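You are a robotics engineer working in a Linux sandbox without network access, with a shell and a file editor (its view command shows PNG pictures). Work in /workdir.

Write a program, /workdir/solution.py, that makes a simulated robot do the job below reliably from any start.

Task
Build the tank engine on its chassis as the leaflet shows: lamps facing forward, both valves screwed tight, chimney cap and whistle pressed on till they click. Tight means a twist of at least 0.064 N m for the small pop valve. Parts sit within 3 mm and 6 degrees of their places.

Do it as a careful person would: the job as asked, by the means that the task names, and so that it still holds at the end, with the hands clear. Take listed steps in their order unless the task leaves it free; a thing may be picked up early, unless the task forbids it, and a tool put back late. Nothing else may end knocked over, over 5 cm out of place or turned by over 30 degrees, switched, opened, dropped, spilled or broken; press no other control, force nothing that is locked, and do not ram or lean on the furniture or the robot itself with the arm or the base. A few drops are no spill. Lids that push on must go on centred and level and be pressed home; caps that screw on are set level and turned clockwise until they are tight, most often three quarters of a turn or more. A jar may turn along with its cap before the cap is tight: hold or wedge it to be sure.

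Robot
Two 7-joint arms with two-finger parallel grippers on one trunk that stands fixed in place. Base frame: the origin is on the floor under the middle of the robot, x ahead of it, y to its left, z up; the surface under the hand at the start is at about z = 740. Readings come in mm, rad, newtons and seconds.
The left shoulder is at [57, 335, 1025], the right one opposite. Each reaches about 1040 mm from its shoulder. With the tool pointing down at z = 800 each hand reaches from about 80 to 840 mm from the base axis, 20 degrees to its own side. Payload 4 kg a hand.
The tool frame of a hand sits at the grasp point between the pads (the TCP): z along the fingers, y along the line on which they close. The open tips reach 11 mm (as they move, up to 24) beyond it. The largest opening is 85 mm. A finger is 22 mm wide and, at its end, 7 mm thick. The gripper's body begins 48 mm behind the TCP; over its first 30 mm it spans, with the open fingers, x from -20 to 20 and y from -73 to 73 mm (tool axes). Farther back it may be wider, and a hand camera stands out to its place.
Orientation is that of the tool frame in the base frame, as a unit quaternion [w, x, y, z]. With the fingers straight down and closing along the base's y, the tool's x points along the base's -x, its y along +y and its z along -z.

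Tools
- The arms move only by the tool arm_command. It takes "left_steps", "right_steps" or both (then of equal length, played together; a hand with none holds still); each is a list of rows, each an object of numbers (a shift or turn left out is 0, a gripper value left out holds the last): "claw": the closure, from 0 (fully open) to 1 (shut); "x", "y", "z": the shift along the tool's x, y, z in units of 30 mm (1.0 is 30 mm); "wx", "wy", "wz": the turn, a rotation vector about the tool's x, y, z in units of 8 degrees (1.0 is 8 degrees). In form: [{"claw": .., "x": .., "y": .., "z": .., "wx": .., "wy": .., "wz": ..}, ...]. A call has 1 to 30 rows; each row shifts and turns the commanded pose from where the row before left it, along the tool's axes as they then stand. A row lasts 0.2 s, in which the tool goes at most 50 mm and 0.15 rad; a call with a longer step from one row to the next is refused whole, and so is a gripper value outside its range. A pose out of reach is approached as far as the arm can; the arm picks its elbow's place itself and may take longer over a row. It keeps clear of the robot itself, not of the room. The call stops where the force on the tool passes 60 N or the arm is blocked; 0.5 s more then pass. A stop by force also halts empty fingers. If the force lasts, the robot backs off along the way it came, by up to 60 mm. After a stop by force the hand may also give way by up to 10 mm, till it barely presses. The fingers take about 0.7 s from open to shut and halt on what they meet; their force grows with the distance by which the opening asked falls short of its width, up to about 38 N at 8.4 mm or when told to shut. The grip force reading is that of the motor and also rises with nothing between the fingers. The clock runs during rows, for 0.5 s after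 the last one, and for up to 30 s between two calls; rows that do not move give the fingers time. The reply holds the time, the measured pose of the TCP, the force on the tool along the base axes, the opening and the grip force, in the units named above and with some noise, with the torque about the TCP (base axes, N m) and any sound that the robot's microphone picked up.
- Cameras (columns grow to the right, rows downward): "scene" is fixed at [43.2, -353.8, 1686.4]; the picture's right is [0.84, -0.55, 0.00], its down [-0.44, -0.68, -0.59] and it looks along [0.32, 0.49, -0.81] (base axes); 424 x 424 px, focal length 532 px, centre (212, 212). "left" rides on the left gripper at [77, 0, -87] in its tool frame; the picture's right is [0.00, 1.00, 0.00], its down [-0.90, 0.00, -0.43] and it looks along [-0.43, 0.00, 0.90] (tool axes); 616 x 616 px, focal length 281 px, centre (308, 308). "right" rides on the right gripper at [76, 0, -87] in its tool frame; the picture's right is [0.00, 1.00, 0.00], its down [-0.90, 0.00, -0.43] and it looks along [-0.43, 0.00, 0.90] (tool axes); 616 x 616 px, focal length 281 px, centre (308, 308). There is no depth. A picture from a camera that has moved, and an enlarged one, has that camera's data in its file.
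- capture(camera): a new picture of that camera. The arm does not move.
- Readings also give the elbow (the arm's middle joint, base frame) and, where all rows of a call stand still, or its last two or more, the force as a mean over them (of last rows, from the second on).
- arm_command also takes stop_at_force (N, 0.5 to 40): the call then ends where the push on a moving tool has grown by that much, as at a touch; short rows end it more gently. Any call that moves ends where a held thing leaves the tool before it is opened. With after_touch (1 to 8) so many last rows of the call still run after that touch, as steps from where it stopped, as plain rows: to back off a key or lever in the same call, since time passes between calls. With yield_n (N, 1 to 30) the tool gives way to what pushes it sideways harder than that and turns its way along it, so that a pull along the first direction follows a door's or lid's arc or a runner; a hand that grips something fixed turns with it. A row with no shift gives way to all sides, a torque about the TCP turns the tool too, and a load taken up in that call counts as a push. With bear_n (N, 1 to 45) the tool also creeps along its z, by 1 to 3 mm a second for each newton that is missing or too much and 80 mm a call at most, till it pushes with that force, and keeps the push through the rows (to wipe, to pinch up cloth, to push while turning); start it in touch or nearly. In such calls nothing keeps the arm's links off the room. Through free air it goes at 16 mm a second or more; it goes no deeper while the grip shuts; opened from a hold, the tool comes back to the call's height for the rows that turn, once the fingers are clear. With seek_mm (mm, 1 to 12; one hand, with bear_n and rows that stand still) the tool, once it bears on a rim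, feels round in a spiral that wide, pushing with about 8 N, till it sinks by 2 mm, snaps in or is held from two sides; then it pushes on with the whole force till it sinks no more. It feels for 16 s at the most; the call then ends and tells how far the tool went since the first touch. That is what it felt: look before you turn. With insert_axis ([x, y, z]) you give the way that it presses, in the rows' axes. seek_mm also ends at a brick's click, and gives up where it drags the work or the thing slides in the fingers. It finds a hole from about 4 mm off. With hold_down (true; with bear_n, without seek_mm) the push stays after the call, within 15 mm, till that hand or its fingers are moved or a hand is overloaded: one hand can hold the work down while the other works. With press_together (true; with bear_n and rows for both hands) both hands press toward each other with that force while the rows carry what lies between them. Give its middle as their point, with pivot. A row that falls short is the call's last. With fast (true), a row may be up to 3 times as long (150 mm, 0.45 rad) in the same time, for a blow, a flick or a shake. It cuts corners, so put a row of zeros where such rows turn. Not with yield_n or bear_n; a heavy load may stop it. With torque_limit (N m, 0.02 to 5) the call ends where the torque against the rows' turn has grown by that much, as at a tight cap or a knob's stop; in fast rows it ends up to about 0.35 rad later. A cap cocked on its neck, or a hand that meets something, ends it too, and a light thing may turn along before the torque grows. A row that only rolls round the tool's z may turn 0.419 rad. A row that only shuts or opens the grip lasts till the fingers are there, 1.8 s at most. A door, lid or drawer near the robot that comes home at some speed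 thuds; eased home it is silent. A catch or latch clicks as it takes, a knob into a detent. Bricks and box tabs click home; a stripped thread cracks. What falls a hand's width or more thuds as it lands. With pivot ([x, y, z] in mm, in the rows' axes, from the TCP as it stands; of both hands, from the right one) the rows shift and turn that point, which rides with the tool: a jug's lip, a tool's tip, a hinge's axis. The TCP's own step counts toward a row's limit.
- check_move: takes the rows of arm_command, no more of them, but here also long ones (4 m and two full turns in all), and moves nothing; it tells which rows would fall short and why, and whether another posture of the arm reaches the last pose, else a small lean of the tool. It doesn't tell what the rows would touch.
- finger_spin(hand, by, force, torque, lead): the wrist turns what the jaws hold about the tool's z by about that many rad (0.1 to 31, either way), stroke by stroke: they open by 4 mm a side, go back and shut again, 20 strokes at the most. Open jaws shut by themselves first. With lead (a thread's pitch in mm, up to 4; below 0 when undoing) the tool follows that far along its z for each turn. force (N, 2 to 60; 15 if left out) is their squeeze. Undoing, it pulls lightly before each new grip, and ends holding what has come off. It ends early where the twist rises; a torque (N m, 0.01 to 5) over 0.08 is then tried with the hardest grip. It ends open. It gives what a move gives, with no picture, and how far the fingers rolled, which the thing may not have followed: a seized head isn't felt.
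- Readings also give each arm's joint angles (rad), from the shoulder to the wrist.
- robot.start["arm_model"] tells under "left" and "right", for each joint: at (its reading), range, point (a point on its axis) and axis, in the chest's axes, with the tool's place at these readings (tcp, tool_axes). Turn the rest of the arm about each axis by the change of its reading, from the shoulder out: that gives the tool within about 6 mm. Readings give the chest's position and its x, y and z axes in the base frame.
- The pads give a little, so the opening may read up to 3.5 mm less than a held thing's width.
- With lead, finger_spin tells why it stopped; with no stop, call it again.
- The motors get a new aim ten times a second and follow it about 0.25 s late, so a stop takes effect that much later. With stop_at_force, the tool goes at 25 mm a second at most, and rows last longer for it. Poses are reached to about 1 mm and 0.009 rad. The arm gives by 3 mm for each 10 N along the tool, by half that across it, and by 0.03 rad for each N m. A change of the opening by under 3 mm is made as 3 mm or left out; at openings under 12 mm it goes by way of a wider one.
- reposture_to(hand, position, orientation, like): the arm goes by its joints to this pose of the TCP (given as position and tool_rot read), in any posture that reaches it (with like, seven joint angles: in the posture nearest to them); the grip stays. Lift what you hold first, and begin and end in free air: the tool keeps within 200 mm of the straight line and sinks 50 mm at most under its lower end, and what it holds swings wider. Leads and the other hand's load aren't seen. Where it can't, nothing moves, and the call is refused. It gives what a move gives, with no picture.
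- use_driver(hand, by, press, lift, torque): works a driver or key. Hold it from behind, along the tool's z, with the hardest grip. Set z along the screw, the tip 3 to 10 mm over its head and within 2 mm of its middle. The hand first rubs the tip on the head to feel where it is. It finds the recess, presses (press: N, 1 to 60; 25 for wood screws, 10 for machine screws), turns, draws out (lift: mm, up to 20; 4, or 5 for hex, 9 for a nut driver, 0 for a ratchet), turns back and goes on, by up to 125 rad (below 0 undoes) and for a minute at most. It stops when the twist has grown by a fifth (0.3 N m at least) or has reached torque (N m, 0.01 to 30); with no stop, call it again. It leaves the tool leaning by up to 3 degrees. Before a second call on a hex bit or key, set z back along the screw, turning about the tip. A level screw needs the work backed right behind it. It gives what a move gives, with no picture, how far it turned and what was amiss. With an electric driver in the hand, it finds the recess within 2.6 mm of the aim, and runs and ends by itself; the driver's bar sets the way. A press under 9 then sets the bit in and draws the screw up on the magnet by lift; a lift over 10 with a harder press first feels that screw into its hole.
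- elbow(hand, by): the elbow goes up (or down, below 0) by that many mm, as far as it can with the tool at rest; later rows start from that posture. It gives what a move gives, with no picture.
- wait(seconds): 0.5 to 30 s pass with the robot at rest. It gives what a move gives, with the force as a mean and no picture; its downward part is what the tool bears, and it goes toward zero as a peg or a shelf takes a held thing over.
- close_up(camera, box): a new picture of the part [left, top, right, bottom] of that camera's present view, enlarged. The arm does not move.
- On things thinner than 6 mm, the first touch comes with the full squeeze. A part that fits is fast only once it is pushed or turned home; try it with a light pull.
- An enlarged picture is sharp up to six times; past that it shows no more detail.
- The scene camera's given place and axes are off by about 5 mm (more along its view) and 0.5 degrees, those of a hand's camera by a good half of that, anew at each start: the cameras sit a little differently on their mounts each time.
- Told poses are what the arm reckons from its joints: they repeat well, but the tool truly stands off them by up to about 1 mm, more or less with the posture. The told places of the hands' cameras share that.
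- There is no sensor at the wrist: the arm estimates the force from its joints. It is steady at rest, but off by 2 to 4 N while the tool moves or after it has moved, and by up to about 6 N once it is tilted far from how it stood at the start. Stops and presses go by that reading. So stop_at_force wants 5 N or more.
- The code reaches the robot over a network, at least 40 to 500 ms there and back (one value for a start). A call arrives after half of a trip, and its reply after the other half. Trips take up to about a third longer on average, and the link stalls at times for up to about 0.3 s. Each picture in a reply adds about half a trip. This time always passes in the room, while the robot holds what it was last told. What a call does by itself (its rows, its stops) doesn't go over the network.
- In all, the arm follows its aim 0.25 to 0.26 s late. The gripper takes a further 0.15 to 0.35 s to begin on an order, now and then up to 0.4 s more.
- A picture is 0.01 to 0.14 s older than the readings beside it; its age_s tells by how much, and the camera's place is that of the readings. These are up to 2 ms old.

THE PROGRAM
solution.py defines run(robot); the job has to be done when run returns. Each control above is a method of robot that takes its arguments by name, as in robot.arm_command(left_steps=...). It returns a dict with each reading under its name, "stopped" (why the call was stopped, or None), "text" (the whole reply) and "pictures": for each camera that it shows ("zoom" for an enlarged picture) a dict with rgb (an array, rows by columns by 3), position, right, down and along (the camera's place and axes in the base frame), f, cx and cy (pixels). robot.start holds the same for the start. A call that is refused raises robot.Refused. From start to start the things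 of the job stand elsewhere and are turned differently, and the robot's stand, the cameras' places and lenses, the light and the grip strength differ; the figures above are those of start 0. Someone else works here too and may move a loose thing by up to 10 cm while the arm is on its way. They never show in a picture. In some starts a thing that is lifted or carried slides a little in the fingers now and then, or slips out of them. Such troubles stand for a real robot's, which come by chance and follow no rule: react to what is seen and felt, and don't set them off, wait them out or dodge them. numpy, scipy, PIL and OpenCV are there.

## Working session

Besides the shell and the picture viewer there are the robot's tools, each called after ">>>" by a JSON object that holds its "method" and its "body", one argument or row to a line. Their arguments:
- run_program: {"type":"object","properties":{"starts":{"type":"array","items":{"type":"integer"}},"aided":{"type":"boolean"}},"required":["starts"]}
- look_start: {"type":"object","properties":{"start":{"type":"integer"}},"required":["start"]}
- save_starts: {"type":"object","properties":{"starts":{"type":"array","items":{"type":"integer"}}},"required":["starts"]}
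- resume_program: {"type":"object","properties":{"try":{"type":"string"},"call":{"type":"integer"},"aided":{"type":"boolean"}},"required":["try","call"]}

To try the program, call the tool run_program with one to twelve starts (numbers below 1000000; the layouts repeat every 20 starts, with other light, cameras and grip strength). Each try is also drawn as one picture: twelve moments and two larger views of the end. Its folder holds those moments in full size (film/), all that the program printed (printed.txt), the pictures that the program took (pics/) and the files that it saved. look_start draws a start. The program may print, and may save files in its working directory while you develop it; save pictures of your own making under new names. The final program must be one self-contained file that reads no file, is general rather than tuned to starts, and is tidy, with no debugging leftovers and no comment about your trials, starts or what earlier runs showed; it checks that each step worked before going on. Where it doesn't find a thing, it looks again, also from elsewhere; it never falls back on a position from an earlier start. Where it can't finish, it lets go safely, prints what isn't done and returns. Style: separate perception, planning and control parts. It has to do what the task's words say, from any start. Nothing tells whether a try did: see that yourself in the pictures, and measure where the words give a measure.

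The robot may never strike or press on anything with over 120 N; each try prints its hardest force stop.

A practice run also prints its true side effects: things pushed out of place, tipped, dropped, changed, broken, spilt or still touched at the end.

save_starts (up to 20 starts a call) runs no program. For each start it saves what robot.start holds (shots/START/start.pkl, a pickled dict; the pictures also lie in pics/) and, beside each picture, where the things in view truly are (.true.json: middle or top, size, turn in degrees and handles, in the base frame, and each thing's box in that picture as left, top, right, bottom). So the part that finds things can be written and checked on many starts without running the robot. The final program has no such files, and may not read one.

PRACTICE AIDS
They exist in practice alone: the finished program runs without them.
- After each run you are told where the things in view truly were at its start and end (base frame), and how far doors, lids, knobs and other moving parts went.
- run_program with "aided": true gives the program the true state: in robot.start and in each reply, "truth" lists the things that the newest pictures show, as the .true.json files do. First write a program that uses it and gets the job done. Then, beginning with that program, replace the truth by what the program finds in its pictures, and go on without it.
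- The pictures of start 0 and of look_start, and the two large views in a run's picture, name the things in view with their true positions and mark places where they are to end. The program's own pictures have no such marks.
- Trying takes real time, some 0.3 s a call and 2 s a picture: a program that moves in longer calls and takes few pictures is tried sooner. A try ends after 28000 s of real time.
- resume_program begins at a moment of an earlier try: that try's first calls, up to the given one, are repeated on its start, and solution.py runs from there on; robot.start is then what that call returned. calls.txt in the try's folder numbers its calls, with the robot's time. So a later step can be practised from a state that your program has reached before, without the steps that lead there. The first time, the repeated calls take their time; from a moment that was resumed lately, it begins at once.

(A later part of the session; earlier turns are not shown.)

```bash
cd /workdir && cat src/d_planning.py; cat dev/lib.py dev/data.py dev/mini.py dev/mont.py dev/col0.py; cat view/truth.txt | head -40
```

```text
# ======================================================================================
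# Planning
# ======================================================================================

SHOULDERS = {'left': np.array([57.0, 335.0, 1025.0]), 'right': np.array([57.0, -335.0, 1025.0])}
UPPER_ARM, FOREARM, WRIST_TO_TCP = 421.0, 314.0, 309.4
CAMERA_SPOT = np.array([77.0, 0.0, -87.0])
PLAY = 4.0          # room at each side of a part between the fingers when they are set to take or leave it
HOVER = 30.0        # a held part is measured this far above the first touch with its place


def arm_shape(side, tools):
    """For an array of tool poses: the reach to the wrist, the bend of the wrist and the roll of the last joint."""
    outward = 1 if side == 'left' else -1
    line = tools[..., :3, 3] - WRIST_TO_TCP * tools[..., :3, 2] - SHOULDERS[side]
    reach, way = np.linalg.norm(line, axis=-1), unit(line)
    along = np.minimum((reach ** 2 + UPPER_ARM ** 2 - FOREARM ** 2) / (2 * reach), UPPER_ARM - 1)
    swivel = np.radians(np.clip(14 - 0.5 * outward * np.degrees(np.arctan2(way[..., 1], way[..., 0])), 0, 45))[..., None]
    across = unit(np.cross(Z, way))
    lift = np.cos(swivel) * np.cross(way, across) + np.sin(swivel) * outward * across
    forearm = unit(line - along[..., None] * way - np.sqrt(UPPER_ARM ** 2 - along ** 2)[..., None] * lift)
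    x, y, z = np.moveaxis(np.einsum('...i,...ij->...j', forearm, tools[..., :3, :3]), -1, 0)
    return reach, np.degrees(np.arccos(np.clip(z, -1, 1))), np.degrees(np.arctan2(-y, x))


def strain(side, tools):
    """A cost for how awkward tool poses are for an arm; infinite where it surely cannot take them."""
    reach, bend, roll = arm_shape(side, tools)
    lean = np.degrees(np.arccos(np.clip(-tools[..., 2, 2], -1, 1)))
    cost = 0.15 * lean + 0.25 * np.maximum(lean - 45, 0) + 0.02 * abs(roll) + 0.5 * np.maximum(abs(roll) - 140, 0) \
        + 0.4 * np.maximum(reach - 670, 0) + 0.2 * np.maximum(330 - reach, 0) \
        + 1.0 * np.maximum(bend - 100, 0) + 1.0 * np.maximum(35 - bend, 0)
    return np.where((reach > 722) | (reach < 270) | (bend > 115) | (bend < 15) | (lean > 92) | (abs(roll) > 168), np.inf, cost)


def tool_pose(position, yaw, lean=0.0):
    """The tool pointing down, turned by yaw, and leaning about its y so that the camera comes over the TCP."""
    return shift(*position) @ turn(Z, yaw) @ DOWN @ turn(Y, -lean)


def blend(start, end, fractions, long_way=False):
    """Poses between two: the tool's z swings straight, while it turns about the vertical the short or the long way."""
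    tilts = [rotation_vector(swing(-Z, T[:3, 2])[:3, :3]) for T in (start, end)]
    yaws = [yaw_of(swing(T[:3, 2], -Z) @ T @ DOWN) for T in (start, end)]
    change = (yaws[1] - yaws[0] + 180) % 360 - 180
    change -= 360 * np.sign(change) * long_way
    t = np.asarray(fractions, float)[:, None]
    turns = Rotation.from_rotvec(tilts[0] * (1 - t) + tilts[1] * t) * Rotation.from_rotvec(np.radians(yaws[0] + change * t) * Z)
    return np.array([pose(R @ DOWN[:3, :3], p) for R, p in zip(turns.as_matrix(), start[:3, 3] * (1 - t) + end[:3, 3] * t)])


@lru_cache(maxsize=None)
def hand_planes(inner, outer):
    """The planes of one finger's pieces and of the hand's body, as an array of pieces by six sides by (normal, offset)."""
    pieces, planes = hand_pieces(inner, outer), []
    for skin in pieces[:3] + pieces[6:]:
        mesh = Mesh(skin)
        planes.append(np.column_stack([mesh.normals, mesh.offsets])[[0, 4, 5, 6, 7, 8]])
    return np.array(planes, np.float32)


@lru_cache(maxsize=None)
def hand_mesh(inner, outer):
    return Mesh(*hand_pieces(inner, outer))


def clearance(points, tool, inner, outer):
    """The room between the hand and the nearest of the points, up to 6 mm; below zero if one lies inside."""
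    local = (points - tool[:3, 3].astype(np.float32)) @ tool[:3, :3].astype(np.float32)
    local[:, 1] = abs(local[:, 1])
    local = local[(local[:, 2] < 31) & (local[:, 1] < 80) & ((abs(local[:, 0]) < 26) | (local[:, 2] < -44))]
    if not len(local):
        return 6.0
    planes = hand_planes(inner, outer)
    gaps = planes[..., :3].reshape(-1, 3) @ local.T - planes[..., 3].reshape(-1, 1)
    return min(6.0, float(gaps.reshape(len(planes), 6, -1).max(1).min()))


def cloud(bodies, centre, overhangs=True):
    """Points on the bodies round a centre, closer together near it. What lies under an overhang counts as taken."""
    points = [np.zeros((0, 3))]
    for mesh, T in bodies:
        for spacing, low, high in [(2.0, 0, 55), (5.0, 55, 330)]:
            if np.linalg.norm(apply(T, mesh.middle) - centre) < mesh.radius + high and (mesh.radius < 230 or low):
                spots, faces = mesh.surface(spacing)
                spots = apply(T, spots[mesh.normals[faces] @ T[2, :3] > -0.9])
                distance = np.linalg.norm(spots - centre, axis=1)
                points.append(spots[(distance < high) & ((distance >= low) | (mesh.radius >= 230))])
    points = np.concatenate(points)
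    if overhangs and len(points):
        cells = np.floor(points[:, :2] / 3).astype(int) @ [1, 4096]
        order = np.argsort(-points[:, 2])
        tops = points[order[np.unique(cells[order], return_index=True)[1]]]
        points = np.concatenate([points] + [tops - Z * drop for drop in (15, 30, 45, 62, 80)])
    return points[points[:, 2] > centre[2] - 70].astype(np.float32)


class Scene:
    """What stands where."""

    def __init__(self):
        self.board = self.chassis = None
        self.things = []

    def bodies(self, *without):
        return [thing.body for thing in self.things if thing not in without]

    def loose(self, kind):
        return [thing for thing in self.things if thing.kind is kind and thing.seat is None]

    def holder(self, name):
        """The thing that has been put on the seat of this name."""
        return self.chassis if name == 'chassis' else next((t for t in self.things if t.seat and t.seat.name == name), None)

    def place_of(self, seat):
        return self.holder(seat.on).pose @ shift(*seat.at)

    def inset(self, points):
        """How far points lie inside the board's outline."""
        local = (points[..., :2] - self.board.pose[:2, 3]) @ self.board.pose[:2, :2]
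        return (BOARD.mesh.high[:2] - abs(local)).min(-1)

    def ground(self, points):
        return self.board.pose[2, 3] + np.where(self.inset(points) > 0, BOARD.mesh.high[2], 0)

    def rim(self):
        """Points along the board's upper edge."""
        corners = apply(self.board.pose, rectangle(*BOARD.mesh.high))
        return np.concatenate([np.linspace(a, b, 400) for a, b in zip(corners, np.roll(corners, 1, 0))])

    def heights(self, *without, margin=0):
        return HeightMap(self, self.bodies(*without), margin)


class HeightMap:
    """The height of whatever stands at or near each spot. Well off the board there are other people's things."""
    CELL, CORNER, SHAPE = 4.0, np.array([-200.0, -900.0]), (330, 480)

    def __init__(self, scene, bodies, margin):
        spots = self.CORNER + self.CELL * (np.moveaxis(np.indices(self.SHAPE), 0, -1) + 0.5)
        if scene.board is None:
            self.cells = np.full(self.SHAPE, TABLE_TOP + 200, np.float32)
        else:
            beyond = abs(spots[..., 1] - scene.board.pose[1, 3]) - BOARD.mesh.high[1]
            self.cells = (scene.ground(spots) + np.where(beyond > 75, 80, 0)).astype(np.float32)
        for mesh, T in bodies:
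            points = apply(T, mesh.surface(4.0)[0])
            np.maximum.at(self.cells, self.index(points), points[:, 2])
        size = 2 * round(margin / self.CELL) + 3
        self.cells = cv2.dilate(self.cells, cv2.getStructuringElement(cv2.MORPH_ELLIPSE, (size, size)))

    def index(self, points):
        cells = np.clip((points[..., :2] - self.CORNER) / self.CELL, 0, np.array(self.SHAPE) - 1).astype(int)
        return cells[..., 0], cells[..., 1]

    def at(self, points):
        return self.cells[self.index(points)]

    def lift_for(self, points, tools, room):
        """How far each tool pose must rise for the points, given in the tool frame, to pass with so much room."""
        placed = np.einsum('nij,mj->nmi', tools[:, :3, :3], points) + tools[:, None, :3, 3]
        return np.maximum((self.at(placed) + room - placed[..., 2]).max(1), 0)


def hand_points(gap):
    return hand_mesh(round(gap), round(gap)).surface(14.0)[0]


def route(side, start, end, roll, heights, points):
    """Ways for the tool from start to end, as lists of legs: straight up, across over everything, straight down.

    The way on which the last joint, now at `roll`, keeps further from its stops comes first.
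    """
    ways = []
    for long_way in (False, True):
        fractions = np.linspace(0, 1, 41)
        path = blend(start, end, fractions, long_way)
        lifts = heights.lift_for(points, path, 16)
        level = path[:, 2, 3] + lifts
        top = level.argmax()
        level = np.concatenate([np.maximum.accumulate(level[:top]), np.maximum.accumulate(level[top:][::-1])[::-1]])
        sloped = np.maximum(level[None] - 0.7 * np.linalg.norm(path[:, None, :2, 3] - path[None, :, :2, 3], axis=2), 0)
        path[:, 2, 3] = sloped.max(1)
        rolls = np.unwrap(arm_shape(side, path)[2], period=360)
        rolls += 360 * round((roll - rolls[0]) / 360)
        ways.append((abs(rolls[-1]), [[path[0]], list(path[1:]), [end]]))
    return [legs for _, legs in sorted(ways, key=lambda way: way[0])]


Grips = namedtuple('Grips', 'poses widths costs')


@lru_cache(maxsize=None)
def grips(kind):
    """The ways to hold a part, as tool poses in its frame, with a cost for how poorly each holds."""
    found = []
    for pinch in kind.pinches:
        axis, half = np.eye(3)[pinch.axis], np.array(pinch.half, float) * (1 - np.eye(3)[pinch.axis])
        ticks = [np.linspace(-h, h, int(min(h * 1.4, 40)) * 2 + 1) for h in half]
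        patch = np.stack(np.meshgrid(*ticks), -1).reshape(-1, 3) + pinch.middle
        size = min(2 * np.linalg.norm(half), 16)
        signs = (1, -1) if kind.folds == 1 or pinch.axis == 2 else (1,)
        leans = [0] if kind.folds == 0 and pinch.axis == 2 else range(0, 360, 15)
        for sign, lean in itertools.product(signs, leans):
            z = apply(turn(axis, lean), X if pinch.axis == 2 else -Z)
            axes = np.column_stack([np.cross(sign * axis, z), sign * axis, z])
            flat = (patch - pinch.middle) @ axes
            span = flat[:, 0].max() + 8
            for aside in np.linspace(-span, span, 2 * min(int(span / 2.5), 9) + 1):
                column = np.flatnonzero(abs(flat[:, 0] - aside) <= 10.5)
                for bite in (3, 4.5, 6, 8, 10, 12.5, 15, 18, 22, 27) if len(column) else ():
                    tip = flat[column, 2].min() + bite
                    held = column[flat[column, 2] <= tip]
                    inset = np.minimum(tip - flat[held, 2], 11 - abs(flat[held, 0] - aside)).max()
                    extent = np.linalg.norm(np.ptp(flat[held], axis=0))
                    lever = (patch[held].mean(0) - kind.mesh.middle) * [1, 1, 0.15]
                    cost = pinch.penalty + 0.9 * max(size - extent, 0) + 3 * max(7 - inset, 0) + 0.3 * np.linalg.norm(lever) \
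                        + 0.1 * abs(bite - 15) + 0.2 * max(abs(aside) - span + 16, 0) * (abs(aside) > 1)
                    origin = pinch.middle + axes @ [aside, 0, tip - finger_tip(pinch.width)]
                    if inset >= 2.5:
                        found.append((pose(axes, origin), round(pinch.width, 1), cost))
    return Grips(*map(np.array, zip(*found)))


def spins(kind, step=15):
    """The turns about its z after which a part is as it was."""
    return np.array([turn(Z, angle) for angle in range(0, 360, 360 // kind.folds if kind.folds else step)])


def opening(width, play=PLAY):
    return min(round(width + 2 * play, 1), FULL_GAP)


Hold = namedtuple('Hold', 'cost tool play')


class Site:
    """A pose at which a thing is to be taken or left, with what is in the hand's way there."""

    def __init__(self, scene, thing, T, turns=None, refused=()):
        self.scene, self.kind, self.pose, self.refused = scene, thing.kind, T, refused
        self.poses = T @ (spins(thing.kind) if turns is None else turns)
        self.centre = apply(T, self.kind.mesh.middle)
        rim = scene.rim()
        self.others = np.concatenate([cloud(scene.bodies(thing), self.centre),
                                      rim[np.linalg.norm(rim - self.centre, axis=1) < 200].astype(np.float32)])
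        self.own = cloud([(self.kind.mesh, T)], self.centre)
        self.bare = cloud([(self.kind.mesh, T)], self.centre, overhangs=False)
        self.screens = self.others[np.linalg.norm(self.others[:, :2] - self.centre[:2], axis=1) > 14][::3]

    def floor_costs(self, side, grip_poses, widths):
        """For each grip and each turn of the part, the part of the cost that is quick to reckon."""
        tools = self.poses[None] @ grip_poses[:, None]
        costs = strain(side, tools)
        for other_side, tool in self.refused:
            if other_side == side and np.linalg.norm(tool[:3, 3] - self.centre) < 120:
                costs[np.einsum('gsij,ij->gs', tools[..., :3, :3], tool[:3, :3]) > 2.9] = np.inf
        for width in np.unique(widths):
            rows, columns = np.nonzero(np.isfinite(costs) & (widths == width)[:, None])
            chosen = tools[rows, columns]
            corners = hand_mesh(width, opening(width)).corners
            corners = corners[corners[:, 2] > -200] @ chosen[:, :3, :3].transpose(0, 2, 1) + chosen[:, None, :3, 3]
            room = (corners[..., 2] - self.scene.ground(corners)).min(1)
            costs[rows, columns] += np.where(room < 0.9, np.inf, 3 * np.maximum(2.5 - room, 0))
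        return costs

    def blind(self, tool):
        """Whether something stands between the camera, raised for a look, and the part's foot."""
        eye, foot = apply(tool, CAMERA_SPOT) + Z * (HOVER + 8), self.centre - Z * 0.2 * self.kind.mesh.high[2]
        way = unit(eye - foot)
        along = (self.screens - foot) @ way
        beside = np.linalg.norm(self.screens - foot - along[:, None] * way, axis=1)
        return bool(((beside < 5) & (along > self.kind.mesh.radius * 0.7) & (along < np.linalg.norm(eye - foot))).any())

    def best_hold(self, grip, width, floor, limit=np.inf):
        """The cheapest turn of the part for this grip, or None."""
        best = None
        for index in np.argsort(floor):
            if floor[index] >= limit:
                break
            tool = self.poses[index] @ grip
            for play, extra in [(PLAY, 0), (2.5, 4)]:
                room = clearance(self.others, tool, width, opening(width, play))
                cost = floor[index] + extra + 3.5 * max(4.5 - room, 0) ** 1.5
                if room > 0.7 and cost < limit and clearance(self.own, tool, *[opening(width, play)] * 2) > 0.7:
                    cost += 12 * self.blind(tool)
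                    if cost < limit:
                        best, limit = Hold(cost, tool, play), cost
                if room > 3 or room < -2:
                    break
        return best

    def fits(self, grip, width):
        """Whether the shut fingers meet the part with their pads alone."""
        return clearance(self.bare, self.poses[0] @ grip, width + 1.5, width + 1.5) > -0.1


Move = namedtuple('Move', 'cost side width take leave')


def best_move(source, target, sides, limit=150.0, budget=1500):
    """The cheapest way for one of the arms to take a part at one site and leave it at another, or None."""
    options, best = grips(source.kind), None
    floors = {side: [site.floor_costs(side, options.poses, options.widths) for site in (source, target)] for side in sides}
    queue = [(bound, side, i) for side in sides
             for i, bound in enumerate(options.costs + sum(floor.min(1) for floor in floors[side])) if bound < limit]
    for bound, side, i in sorted(queue)[:budget]:
        if bound >= limit - 1:
            break
        grip, width, (here, there) = options.poses[i], options.widths[i], (floor[i] for floor in floors[side])
        take = source.fits(grip, width) and source.best_hold(grip, width, here, limit - options.costs[i] - there.min())
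        leave = take and target.best_hold(grip, width, there, limit - options.costs[i] - take.cost)
        if leave:
            limit = options.costs[i] + take.cost + leave.cost
            best = Move(limit, side, width, take, leave)
    return best
import sys,pickle,os,glob,time; sys.path.insert(0,'/workdir/dev')
from data import *; from mont import mont
for _f in sorted(glob.glob('/workdir/src/[a-z]*.py')): exec(compile(open(_f).read(),_f,'exec'))
np.set_printoptions(precision=2,suppress=True,linewidth=170)
def draw(view,bodies,crop=None,size=None,gain=1,others=None,rot=True):
    im=view.rgb.copy(); P=[]
    for i,(m,T) in enumerate(bodies):
        e=expected_edges(view,m,T,[b for j,b in enumerate(bodies) if j!=i] if others is None else others,count=400); P.append(e.pixels)
    P=np.concatenate(P+[np.zeros((0,2))]); size=size or im.shape[0]
    if crop and len(P): c=(P.min(0)+P.max(0))/2; h=(P.max(0)-P.min(0)).max()*.5*crop
    else: c=view.size/2; h=view.size[0]/2
    s=size/(2*h); M=np.array([[s,0,size/2-s*(c[0]-.5)-.5],[0,s,size/2-s*(c[1]-.5)-.5]])
    im=cv2.warpAffine(im,M,(size,size),flags=cv2.INTER_CUBIC if s>=1 else cv2.INTER_AREA)
    if gain!=1: im=(255*(im/255.)**(1/gain)).astype('u1')
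    for q in (P-c)*s+size/2:
        if 0<=q[0]<size and 0<=q[1]<size: im[int(q[1]),int(q[0])]=(255,0,255)
    return im[::-1,::-1].copy() if rot else im
CAM=pose(np.array([[0,1,0],[-.903,0,-.43],[-.43,0,.903]]).T,(76.5,0,-87))
def hviews(d,last=None,gap=85.):
    out=[]; cams={}
    for p in pics(d)[:last]:
        t=p['path'].split('_')[-1]
        if t!='zoom': cams[t]=p['position']
        hand=min(cams,key=lambda c:np.linalg.norm(cams[c]-p['position']))
        if hand=='scene': continue
        v=View(p); v.blockers=[(finger_mesh(gap),v.told@inverse(CAM))]; v.hand=hand; v.zoom=t=='zoom'; v.path=p['path']; out.append(v)
    return out
def up(x,y,yaw,z=749): return shift(x,y,z)@turn(Z,yaw)
import json, glob, numpy as np
from PIL import Image
def load(path):
    path=path.replace('.png','').replace('.json','')
    d=json.load(open(path+'.json'))
    p={k:(np.array(v,float) if isinstance(v,list) else v) for k,v in d.items()}
    p['rgb']=np.array(Image.open(path+'.png').convert('RGB')); p['path']=path
    return p
def rundir(i): return f'runs/005_start{i}' if i<10 else f'runs/006_start{i}'
def pics(d): return [load(f) for f in sorted(glob.glob(d+'/pics/*.png'))]
def truth(i):
    d={}
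    for c in ['scene','left','right']:
        for t in json.load(open(f'shots/{i}/pics/000_{c}.true.json'))['things']:
            d[(t['name'],tuple(t['centre']))]=t
    return list(d.values())
def ortho(p,x0,x1,y0,y1,z,s):
    import cv2
    xs=np.arange(x1,x0,-s); ys=np.arange(y1,y0,-s)
    X,Y=np.meshgrid(xs,ys,indexing='ij'); D=np.stack([X,Y,np.full_like(X,z)],-1)-p['position']
    w=D@p['along']; u=p['cx']+p['f']*(D@p['right'])/w-.5; v=p['cy']+p['f']*(D@p['down'])/w-.5
    return cv2.remap(p['rgb'],u.astype('f4'),v.astype('f4'),cv2.INTER_LINEAR)
import numpy as np, math, pickle
from scipy.spatial.transform import Rotation as Rot
from PIL import Image

def quat_R(q):
    return Rot.from_quat([q[1],q[2],q[3],q[0]]).as_matrix()
def Rz(a): return Rot.from_euler('z',a,degrees=True).as_matrix()
def Ry(a): return Rot.from_euler('y',a,degrees=True).as_matrix()
def Rx(a): return Rot.from_euler('x',a,degrees=True).as_matrix()
DOWN=np.diag([-1.,1,-1])
class Bot:
    def __init__(s,robot):
        s.r=robot; s.last=robot.start
    def pose(s,h):
        return np.array(s.last[h+'_position'],float), quat_R(s.last[h+'_tool_rot'])
    def rows(s,p0,R0,p1,R1,step=45,ang=0.14,claw=None):
        rv=Rot.from_matrix(R0.T@R1).as_rotvec()
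        n=max(1,int(math.ceil(max(np.linalg.norm(p1-p0)/step,np.linalg.norm(rv)/ang))))
        out=[];R=R0
        for i in range(n):
            d=R.T@((p1-p0)/n)/30; w=np.degrees(rv/n)/8
            row=dict(x=d[0],y=d[1],z=d[2],wx=w[0],wy=w[1],wz=w[2])
            if claw is not None: row['claw']=claw
            out.append({k:float(v) for k,v in row.items()}); R=R@Rot.from_rotvec(rv/n).as_matrix()
        return out
    def go(s,h,p,R,step=45,claw=None,**kw):
        p0,R0=s.pose(h)
        rows=s.rows(p0,R0,np.array(p,float),R,step,claw=claw)
        while rows:
            s.last=s.r.arm_command(**{h+'_steps':rows[:30]},**kw); rows=rows[30:]
            if s.last['stopped']: print('stopped',s.last['stopped']); break
        return s.last
def proj(p,X):
    d=np.asarray(X,float)-p['position']; z=d@p['along']
    return p['cx']+p['f']*(d@p['right'])/z, p['cy']+p['f']*(d@p['down'])/z, z
def zoom(robot,cam,p,X,rad):
    u,v,z=proj(p,X); h=max(51.5,rad*p['f']/z); N=p['rgb'].shape[0]
    h=min(h,N/2)
    u=min(max(u,h),N-h); v=min(max(v,h),N-h)
    return robot.close_up(camera=cam,box=[int(u-h),int(v-h),int(u-h)+int(2*h),int(v-h)+int(2*h)])['pictures']['zoom']
def cap(robot,cam): return robot.capture(camera=cam)['pictures'][cam]
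import sys, numpy as np
from PIL import Image, ImageDraw
def mont(files,out,cols=3,size=None,rot=False,label=True):
    ims=[]
    for f in files:
        im=Image.open(f).convert('RGB') if isinstance(f,str) else Image.fromarray(f)
        if rot: im=im.rotate(180)
        if size: im=im.resize((size,size),Image.LANCZOS)
        if label and isinstance(f,str): ImageDraw.Draw(im).text((3,3),f.split('/')[-1][:-4],fill=(255,0,255))
        ims.append(im)
    w=max(i.size[0] for i in ims);h=max(i.size[1] for i in ims)
    rows=(len(ims)+cols-1)//cols
    M=Image.new('RGB',(w*cols,h*rows))
    for i,im in enumerate(ims): M.paste(im,((i%cols)*w,(i//cols)*h))
    M.save(out)
if __name__=='__main__':
    out,cols,size,rot=sys.argv[1],int(sys.argv[2]),int(sys.argv[3]),int(sys.argv[4])
    mont(sys.argv[5:],out,cols,size or None,rot)
exec(open('dev/lib.py').read())
NAMES={'side tank':TANK,'filler lid':LID,'small sandbox':SANDBOX,'engine headlamp':LAMP,'smokebox':SMOKEBOX,'engine boiler':BOILER,'chimney':CHIMNEY,'brass dome cover':DOME,'coal bunker':BUNKER,'coal load':COAL,'engine cab':CAB,'engine chassis':CHASSIS}
def true_things(i):
    return [Thing(NAMES[t['name']],up(t['centre'][0],t['centre'][1],t['yaw'],t['foot_top_z'][0])) for t in truth(i) if t['name'] in NAMES]
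if __name__=='__main__':
  out=[]
  for i in range(20):
    th=true_things(i); ch=[t for t in th if t.kind is CHASSIS][0]
    for v in hviews(rundir(i)):
        if not v.zoom or v.f>600: continue
        g=np.stack(np.meshgrid(np.arange(2,616,3),np.arange(2,616,3)),-1).astype(float)+.5; sh=g.shape[:2]; rays=v.rays(g.reshape(-1,2))
        depth=np.full(len(rays),np.inf); lab=np.full(len(rays),-1); who=np.full(len(rays),-1)
        for k,t in enumerate(th):
            if not v.within(v.project(t.middle)[0],-100): continue
            f=fit(t.kind.mesh,t.pose,[v],looseness(t.pose,[4,4,.3],[.1,.1,1]),[o.body for o in th if o is not t],reaches=(7,4,2))
            r,face=v.cast(t.kind.mesh,f.pose,rays); m=r<depth; depth[m]=r[m]; lab[m]=t.kind.mesh.colours[face[m]] if f.support>.4 else 99; who[m]=k
        for m_,T in v.blockers: lab[v.cast(m_,T,rays)[0]<np.inf]=99
        P=v.on_level(g.reshape(-1,2),749); d=P-ch.pose[:3,3]
        lab[(lab==-1)&(abs(d[:,0])<125)&(abs(d[:,1])<340)]=WOOD
        L=lab.reshape(sh).astype('f4'); K=np.ones((3,3),'u1'); ok=(cv2.erode(L,K)==cv2.dilate(L,K)).ravel()
        rgb=cv2.GaussianBlur(v.rgb,(0,0),.8)[2::3,2::3].reshape(-1,3).astype(float)
        if (ok&(lab==WOOD)).sum()<500: continue
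        ref=np.median(rgb[ok&(lab==WOOD)],0)
        tb=(lab==-1)&(d[:,1]>440)&(d[:,1]<480)&(P[:,0]>250); lab[tb]=TABLE
        sel=ok&(lab>=0)&(lab<99)
        out.append(dict(start=i,path=v.path,ref=ref,rgb=rgb[sel],lab=lab[sel],who=np.array([th[k].kind.name if k>=0 else '' for k in who[sel]])))
    print(i,[o['ref'] for o in out if o['start']==i])
  pickle.dump(out,open('/tmp/col.pkl','wb'))
0 [457.0, 294.4, 1033.8] [531.6, -110.3, 1020.9] [  43.2 -353.8 1686.4] 532.2 281.4 (616, 616, 3) [0.1, 0.1, 1024.9]
     brass dome cover (540.0, -31.0, 763.0) [29.0, 29.0, 29.0] 34.0 0 [749.0, 778.0] 
     chimney (320.0, -12.0, 767.0) [20.0, 20.0, 36.0] -54.0 0 [749.0, 785.0] 
     coal bunker (520.0, 525.0, 774.0) [44.0, 108.0, 50.0] 0.0 0 [749.0, 799.0] 
     coal load (442.0, 512.0, 758.0) [37.0, 101.0, 19.0] 0.0 0 [749.0, 768.0] 
     engine boiler (505.0, 206.0, 795.0) [163.0, 54.0, 92.0] -90.0 0 [749.0, 841.0] 
     engine cab (521.0, 378.0, 793.0) [56.0, 108.0, 88.0] 0.0 0 [749.0, 837.0] 
     engine chassis (382.0, 237.0, 789.0) [373.0, 124.0, 80.0] -92.0 0 [749.0, 829.0] 
     engine headlamp (277.0, 148.0, 758.0) [14.0, 14.0, 19.0] -118.0 0 [749.0, 768.0] 
     engine headlamp (283.0, -10.0, 758.0) [14.0, 14.0, 19.0] -73.0 0 [749.0, 768.0] 
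     filler lid (261.0, 438.0, 755.0) [18.0, 18.0, 12.0] -39.0 0 [749.0, 761.0] 
     filler lid (281.0, 507.0, 755.0) [18.0, 18.0, 12.0] 27.0 0 [749.0, 761.0] 
     side tank (318.0, 500.0, 772.0) [124.0, 26.0, 47.0] -90.0 0 [749.0, 796.0] 
     side tank (378.0, 500.0, 772.0) [124.0, 26.0, 47.0] -90.0 0 [749.0, 796.0] 
     small sandbox (427.0, -2.0, 759.0) [24.0, 18.0, 20.0] 169.0 0 [749.0, 769.0] 
     small sandbox (451.0, -75.0, 759.0) [24.0, 18.0, 20.0] -178.0 0 [749.0, 769.0] 
     smokebox (269.0, 65.0, 792.0) [47.0, 58.0, 86.0] 84.0 0 [749.0, 835.0] 
1 [405.3, 216.9, 1113.0] [435.7, -147.4, 1055.0] [ 105.1  680.7 1600.1] 468.4 281.4 (616, 616, 3) [-0.3, 0.1, 1024.8]
     brass dome cover (564.0, 8.0, 763.0) [29.0, 29.0, 29.0] -48.0 0 [749.0, 778.0] 
     chimney (473.0, -16.0, 767.0) [20.0, 20.0, 36.0] -27.0 0 [749.0, 785.0] 
     coal bunker (620.0, 525.0, 774.0) [44.0, 108.0, 50.0] 0.0 0 [749.0, 799.0] 
     coal load (524.0, 504.0, 758.0) [37.0, 101.0, 19.0] -1.0 0 [749.0, 768.0] 
     engine boiler (605.0, 206.0, 795.0) [163.0, 54.0, 92.0] -90.0 0 [749.0, 841.0] 
     engine cab (621.0, 378.0, 793.0) [56.0, 108.0, 88.0] 0.0 0 [749.0, 837.0] 
     engine chassis (465.0, 200.0, 789.0) [373.0, 124.0, 80.0] -90.0 0 [749.0, 829.0] 
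     engine headlamp (371.0, 42.0, 758.0) [14.0, 14.0, 19.0] -47.0 0 [749.0, 768.0] 
     engine headlamp (380.0, 96.0, 758.0) [14.0, 14.0, 19.0] 128.0 0 [749.0, 768.0] 
     filler lid (364.0, 530.0, 755.0) [18.0, 18.0, 12.0] -90.0 0 [749.0, 761.0] 
     filler lid (375.0, 451.0, 755.0) [18.0, 18.0, 12.0] -137.0 0 [749.0, 761.0] 
     side tank (418.0, 500.0, 772.0) [124.0, 26.0, 47.0] -90.0 0 [749.0, 796.0] 
     side tank (478.0, 500.0, 772.0) [124.0, 26.0, 47.0] -90.0 0 [749.0, 796.0] 
     small sandbox (415.0, -100.0, 759.0) [24.0, 18.0, 20.0] -90.0 0 [749.0, 769.0] 
     small sandbox (450.0, -60.0, 759.0) [24.0, 18.0, 20.0] -87.0 0 [749.0, 769.0] 
     smokebox (579.0, -58.0, 792.0) [47.0, 58.0, 86.0] 100.0 0 [749.0, 835.0] 
2 [476.9, 261.0, 1066.6] [436.2, -144.6, 1097.8] [ 220.4  796.7 1593.8] 419.1 281.4 (616, 616, 3) [0.0, -0.0, 1024.9]
     brass dome cover (539.0, -122.0, 763.0) [29.0, 29.0, 29.0] 146.0 0 [749.0, 778.0] 
     chimney (263.0, 88.0, 767.0) [20.0, 20.0, 36.0] 130.0 0 [749.0, 785.0] 
     coal bunker (529.0, 517.0, 774.0) [44.0, 108.0, 50.0] -154.0 0 [749.0, 799.0] 
     coal load (442.0, 512.0, 758.0) [37.0, 101.0, 19.0] 0.0 0 [749.0, 768.0] 
     engine boiler (505.0, 206.0, 795.0) [163.0, 54.0, 92.0] -90.0 0 [749.0, 841.0] 
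```

View /workdir/start0/pics/000_scene.png

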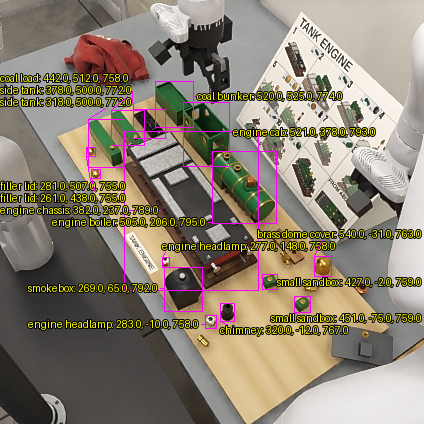

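```bash
cd /workdir && ls runs/003_start0/pics runs/004_start0/pics runs/007_start0/pics | head -150; ls view | head -80; ls runs/005_start0/pics; cat runs/005_start0/calls.txt | head -30
```

```text
runs/003_start0/pics:
000_left.json
000_left.png
000_right.json
000_right.png
000_scene.json
000_scene.png
002_left.json
002_left.png
004_left.json
004_left.png
005_zoom.json
005_zoom.png
006_zoom.json
006_zoom.png
008_zoom.json
008_zoom.png
009_zoom.json
009_zoom.png
010_zoom.json
010_zoom.png
011_zoom.json
011_zoom.png
012_zoom.json
012_zoom.png
013_zoom.json
013_zoom.png
014_zoom.json
014_zoom.png
015_zoom.json
015_zoom.png
016_zoom.json
016_zoom.png
018_zoom.json
018_zoom.png

runs/004_start0/pics:
000_left.json
000_left.png
000_right.json
000_right.png
000_scene.json
000_scene.png
003_right.json
003_right.png
004_zoom.json
004_zoom.png
005_zoom.json
005_zoom.png
006_zoom.json
006_zoom.png
008_zoom.json
008_zoom.png
009_zoom.json
009_zoom.png
010_zoom.json
010_zoom.png
011_zoom.json
011_zoom.png
012_zoom.json
012_zoom.png
013_zoom.json
013_zoom.png
016_right.json
016_right.png
017_zoom.json
017_zoom.png
018_zoom.json
018_zoom.png
019_zoom.json
019_zoom.png
020_zoom.json
020_zoom.png
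021_zoom.json
021_zoom.png
022_zoom.json
022_zoom.png
023_zoom.json
023_zoom.png
024_zoom.json
024_zoom.png
025_zoom.json
025_zoom.png
028_left.json
028_left.png
029_zoom.json
029_zoom.png
030_zoom.json
030_zoom.png
031_zoom.json
031_zoom.png
032_zoom.json
032_zoom.png
033_zoom.json
033_zoom.png
034_zoom.json
034_zoom.png
036_zoom.json
036_zoom.png
037_zoom.json
037_zoom.png

runs/007_start0/pics:
000_left.json
000_left.png
000_right.json
000_right.png
000_scene.json
000_scene.png
003_right.json
003_right.png
004_zoom.json
004_zoom.png
006_zoom.json
006_zoom.png
007_zoom.json
007_zoom.png
008_zoom.json
008_zoom.png
009_zoom.json
009_zoom.png
010_zoom.json
010_zoom.png
011_zoom.json
011_zoom.png
014_right.json
014_right.png
015_zoom.json
015_zoom.png
016_zoom.json
016_zoom.png
017_zoom.json
017_zoom.png
018_zoom.json
018_zoom.png
019_zoom.json
019_zoom.png
020_zoom.json
020_zoom.png
021_zoom.json
021_zoom.png
024_right.json
024_right.png
025_zoom.json
025_zoom.png
026_zoom.json
026_zoom.png
027_zoom.json
027_zoom.png
028_zoom.json
a.png
b.png
c.png
m_left_0.png
m_left_1.png
m_right_0.png
m_right_1.png
m_scene_0.png
m_scene_1.png
truth.txt
000_left.json
000_left.png
000_right.json
000_right.png
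000_scene.json
000_scene.png
003_right.json
003_right.png
004_zoom.json
004_zoom.png
007_right.json
007_right.png
008_zoom.json
008_zoom.png
009_zoom.json
009_zoom.png
010_zoom.json
010_zoom.png
011_zoom.json
011_zoom.png
012_zoom.json
012_zoom.png
016_left.json
016_left.png
017_zoom.json
017_zoom.png
019_left.json
019_left.png
020_zoom.json
020_zoom.png
023_left.json
023_left.png
024_zoom.json
024_zoom.png
027_left.json
027_left.png
028_zoom.json
028_zoom.png
1 2.4 s arm_command
2 4.1 s arm_command
3 4.4 s capture
4 5.0 s close_up
5 6.7 s arm_command
6 7.1 s capture
7 7.7 s close_up
8 8.2 s close_up
9 8.8 s close_up
10 9.4 s close_up
11 10.0 s close_up
12 12.4 s arm_command
13 13.5 s arm_command
14 13.8 s capture
15 14.4 s close_up
16 16.9 s arm_command
17 17.3 s capture
18 17.8 s close_up
19 21.1 s arm_command
20 21.4 s capture
21 22.0 s close_up
22 24.5 s arm_command
23 24.8 s capture
24 25.4 s close_up
```

```bash
cd /workdir && python dev/mont.py view/a.png 4 480 1 runs/003_start0/pics/0{06,08,09,10,11,12,13,14,15,16,18}_zoom.png && python dev/mont.py view/b.png 4 480 1 runs/005_start0/pics/{003_right,004_zoom,007_right,008_zoom,016_left,017_zoom,019_left,020_zoom,023_left,024_zoom,027_left,028_zoom}.png
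```

```text
(no output)
```

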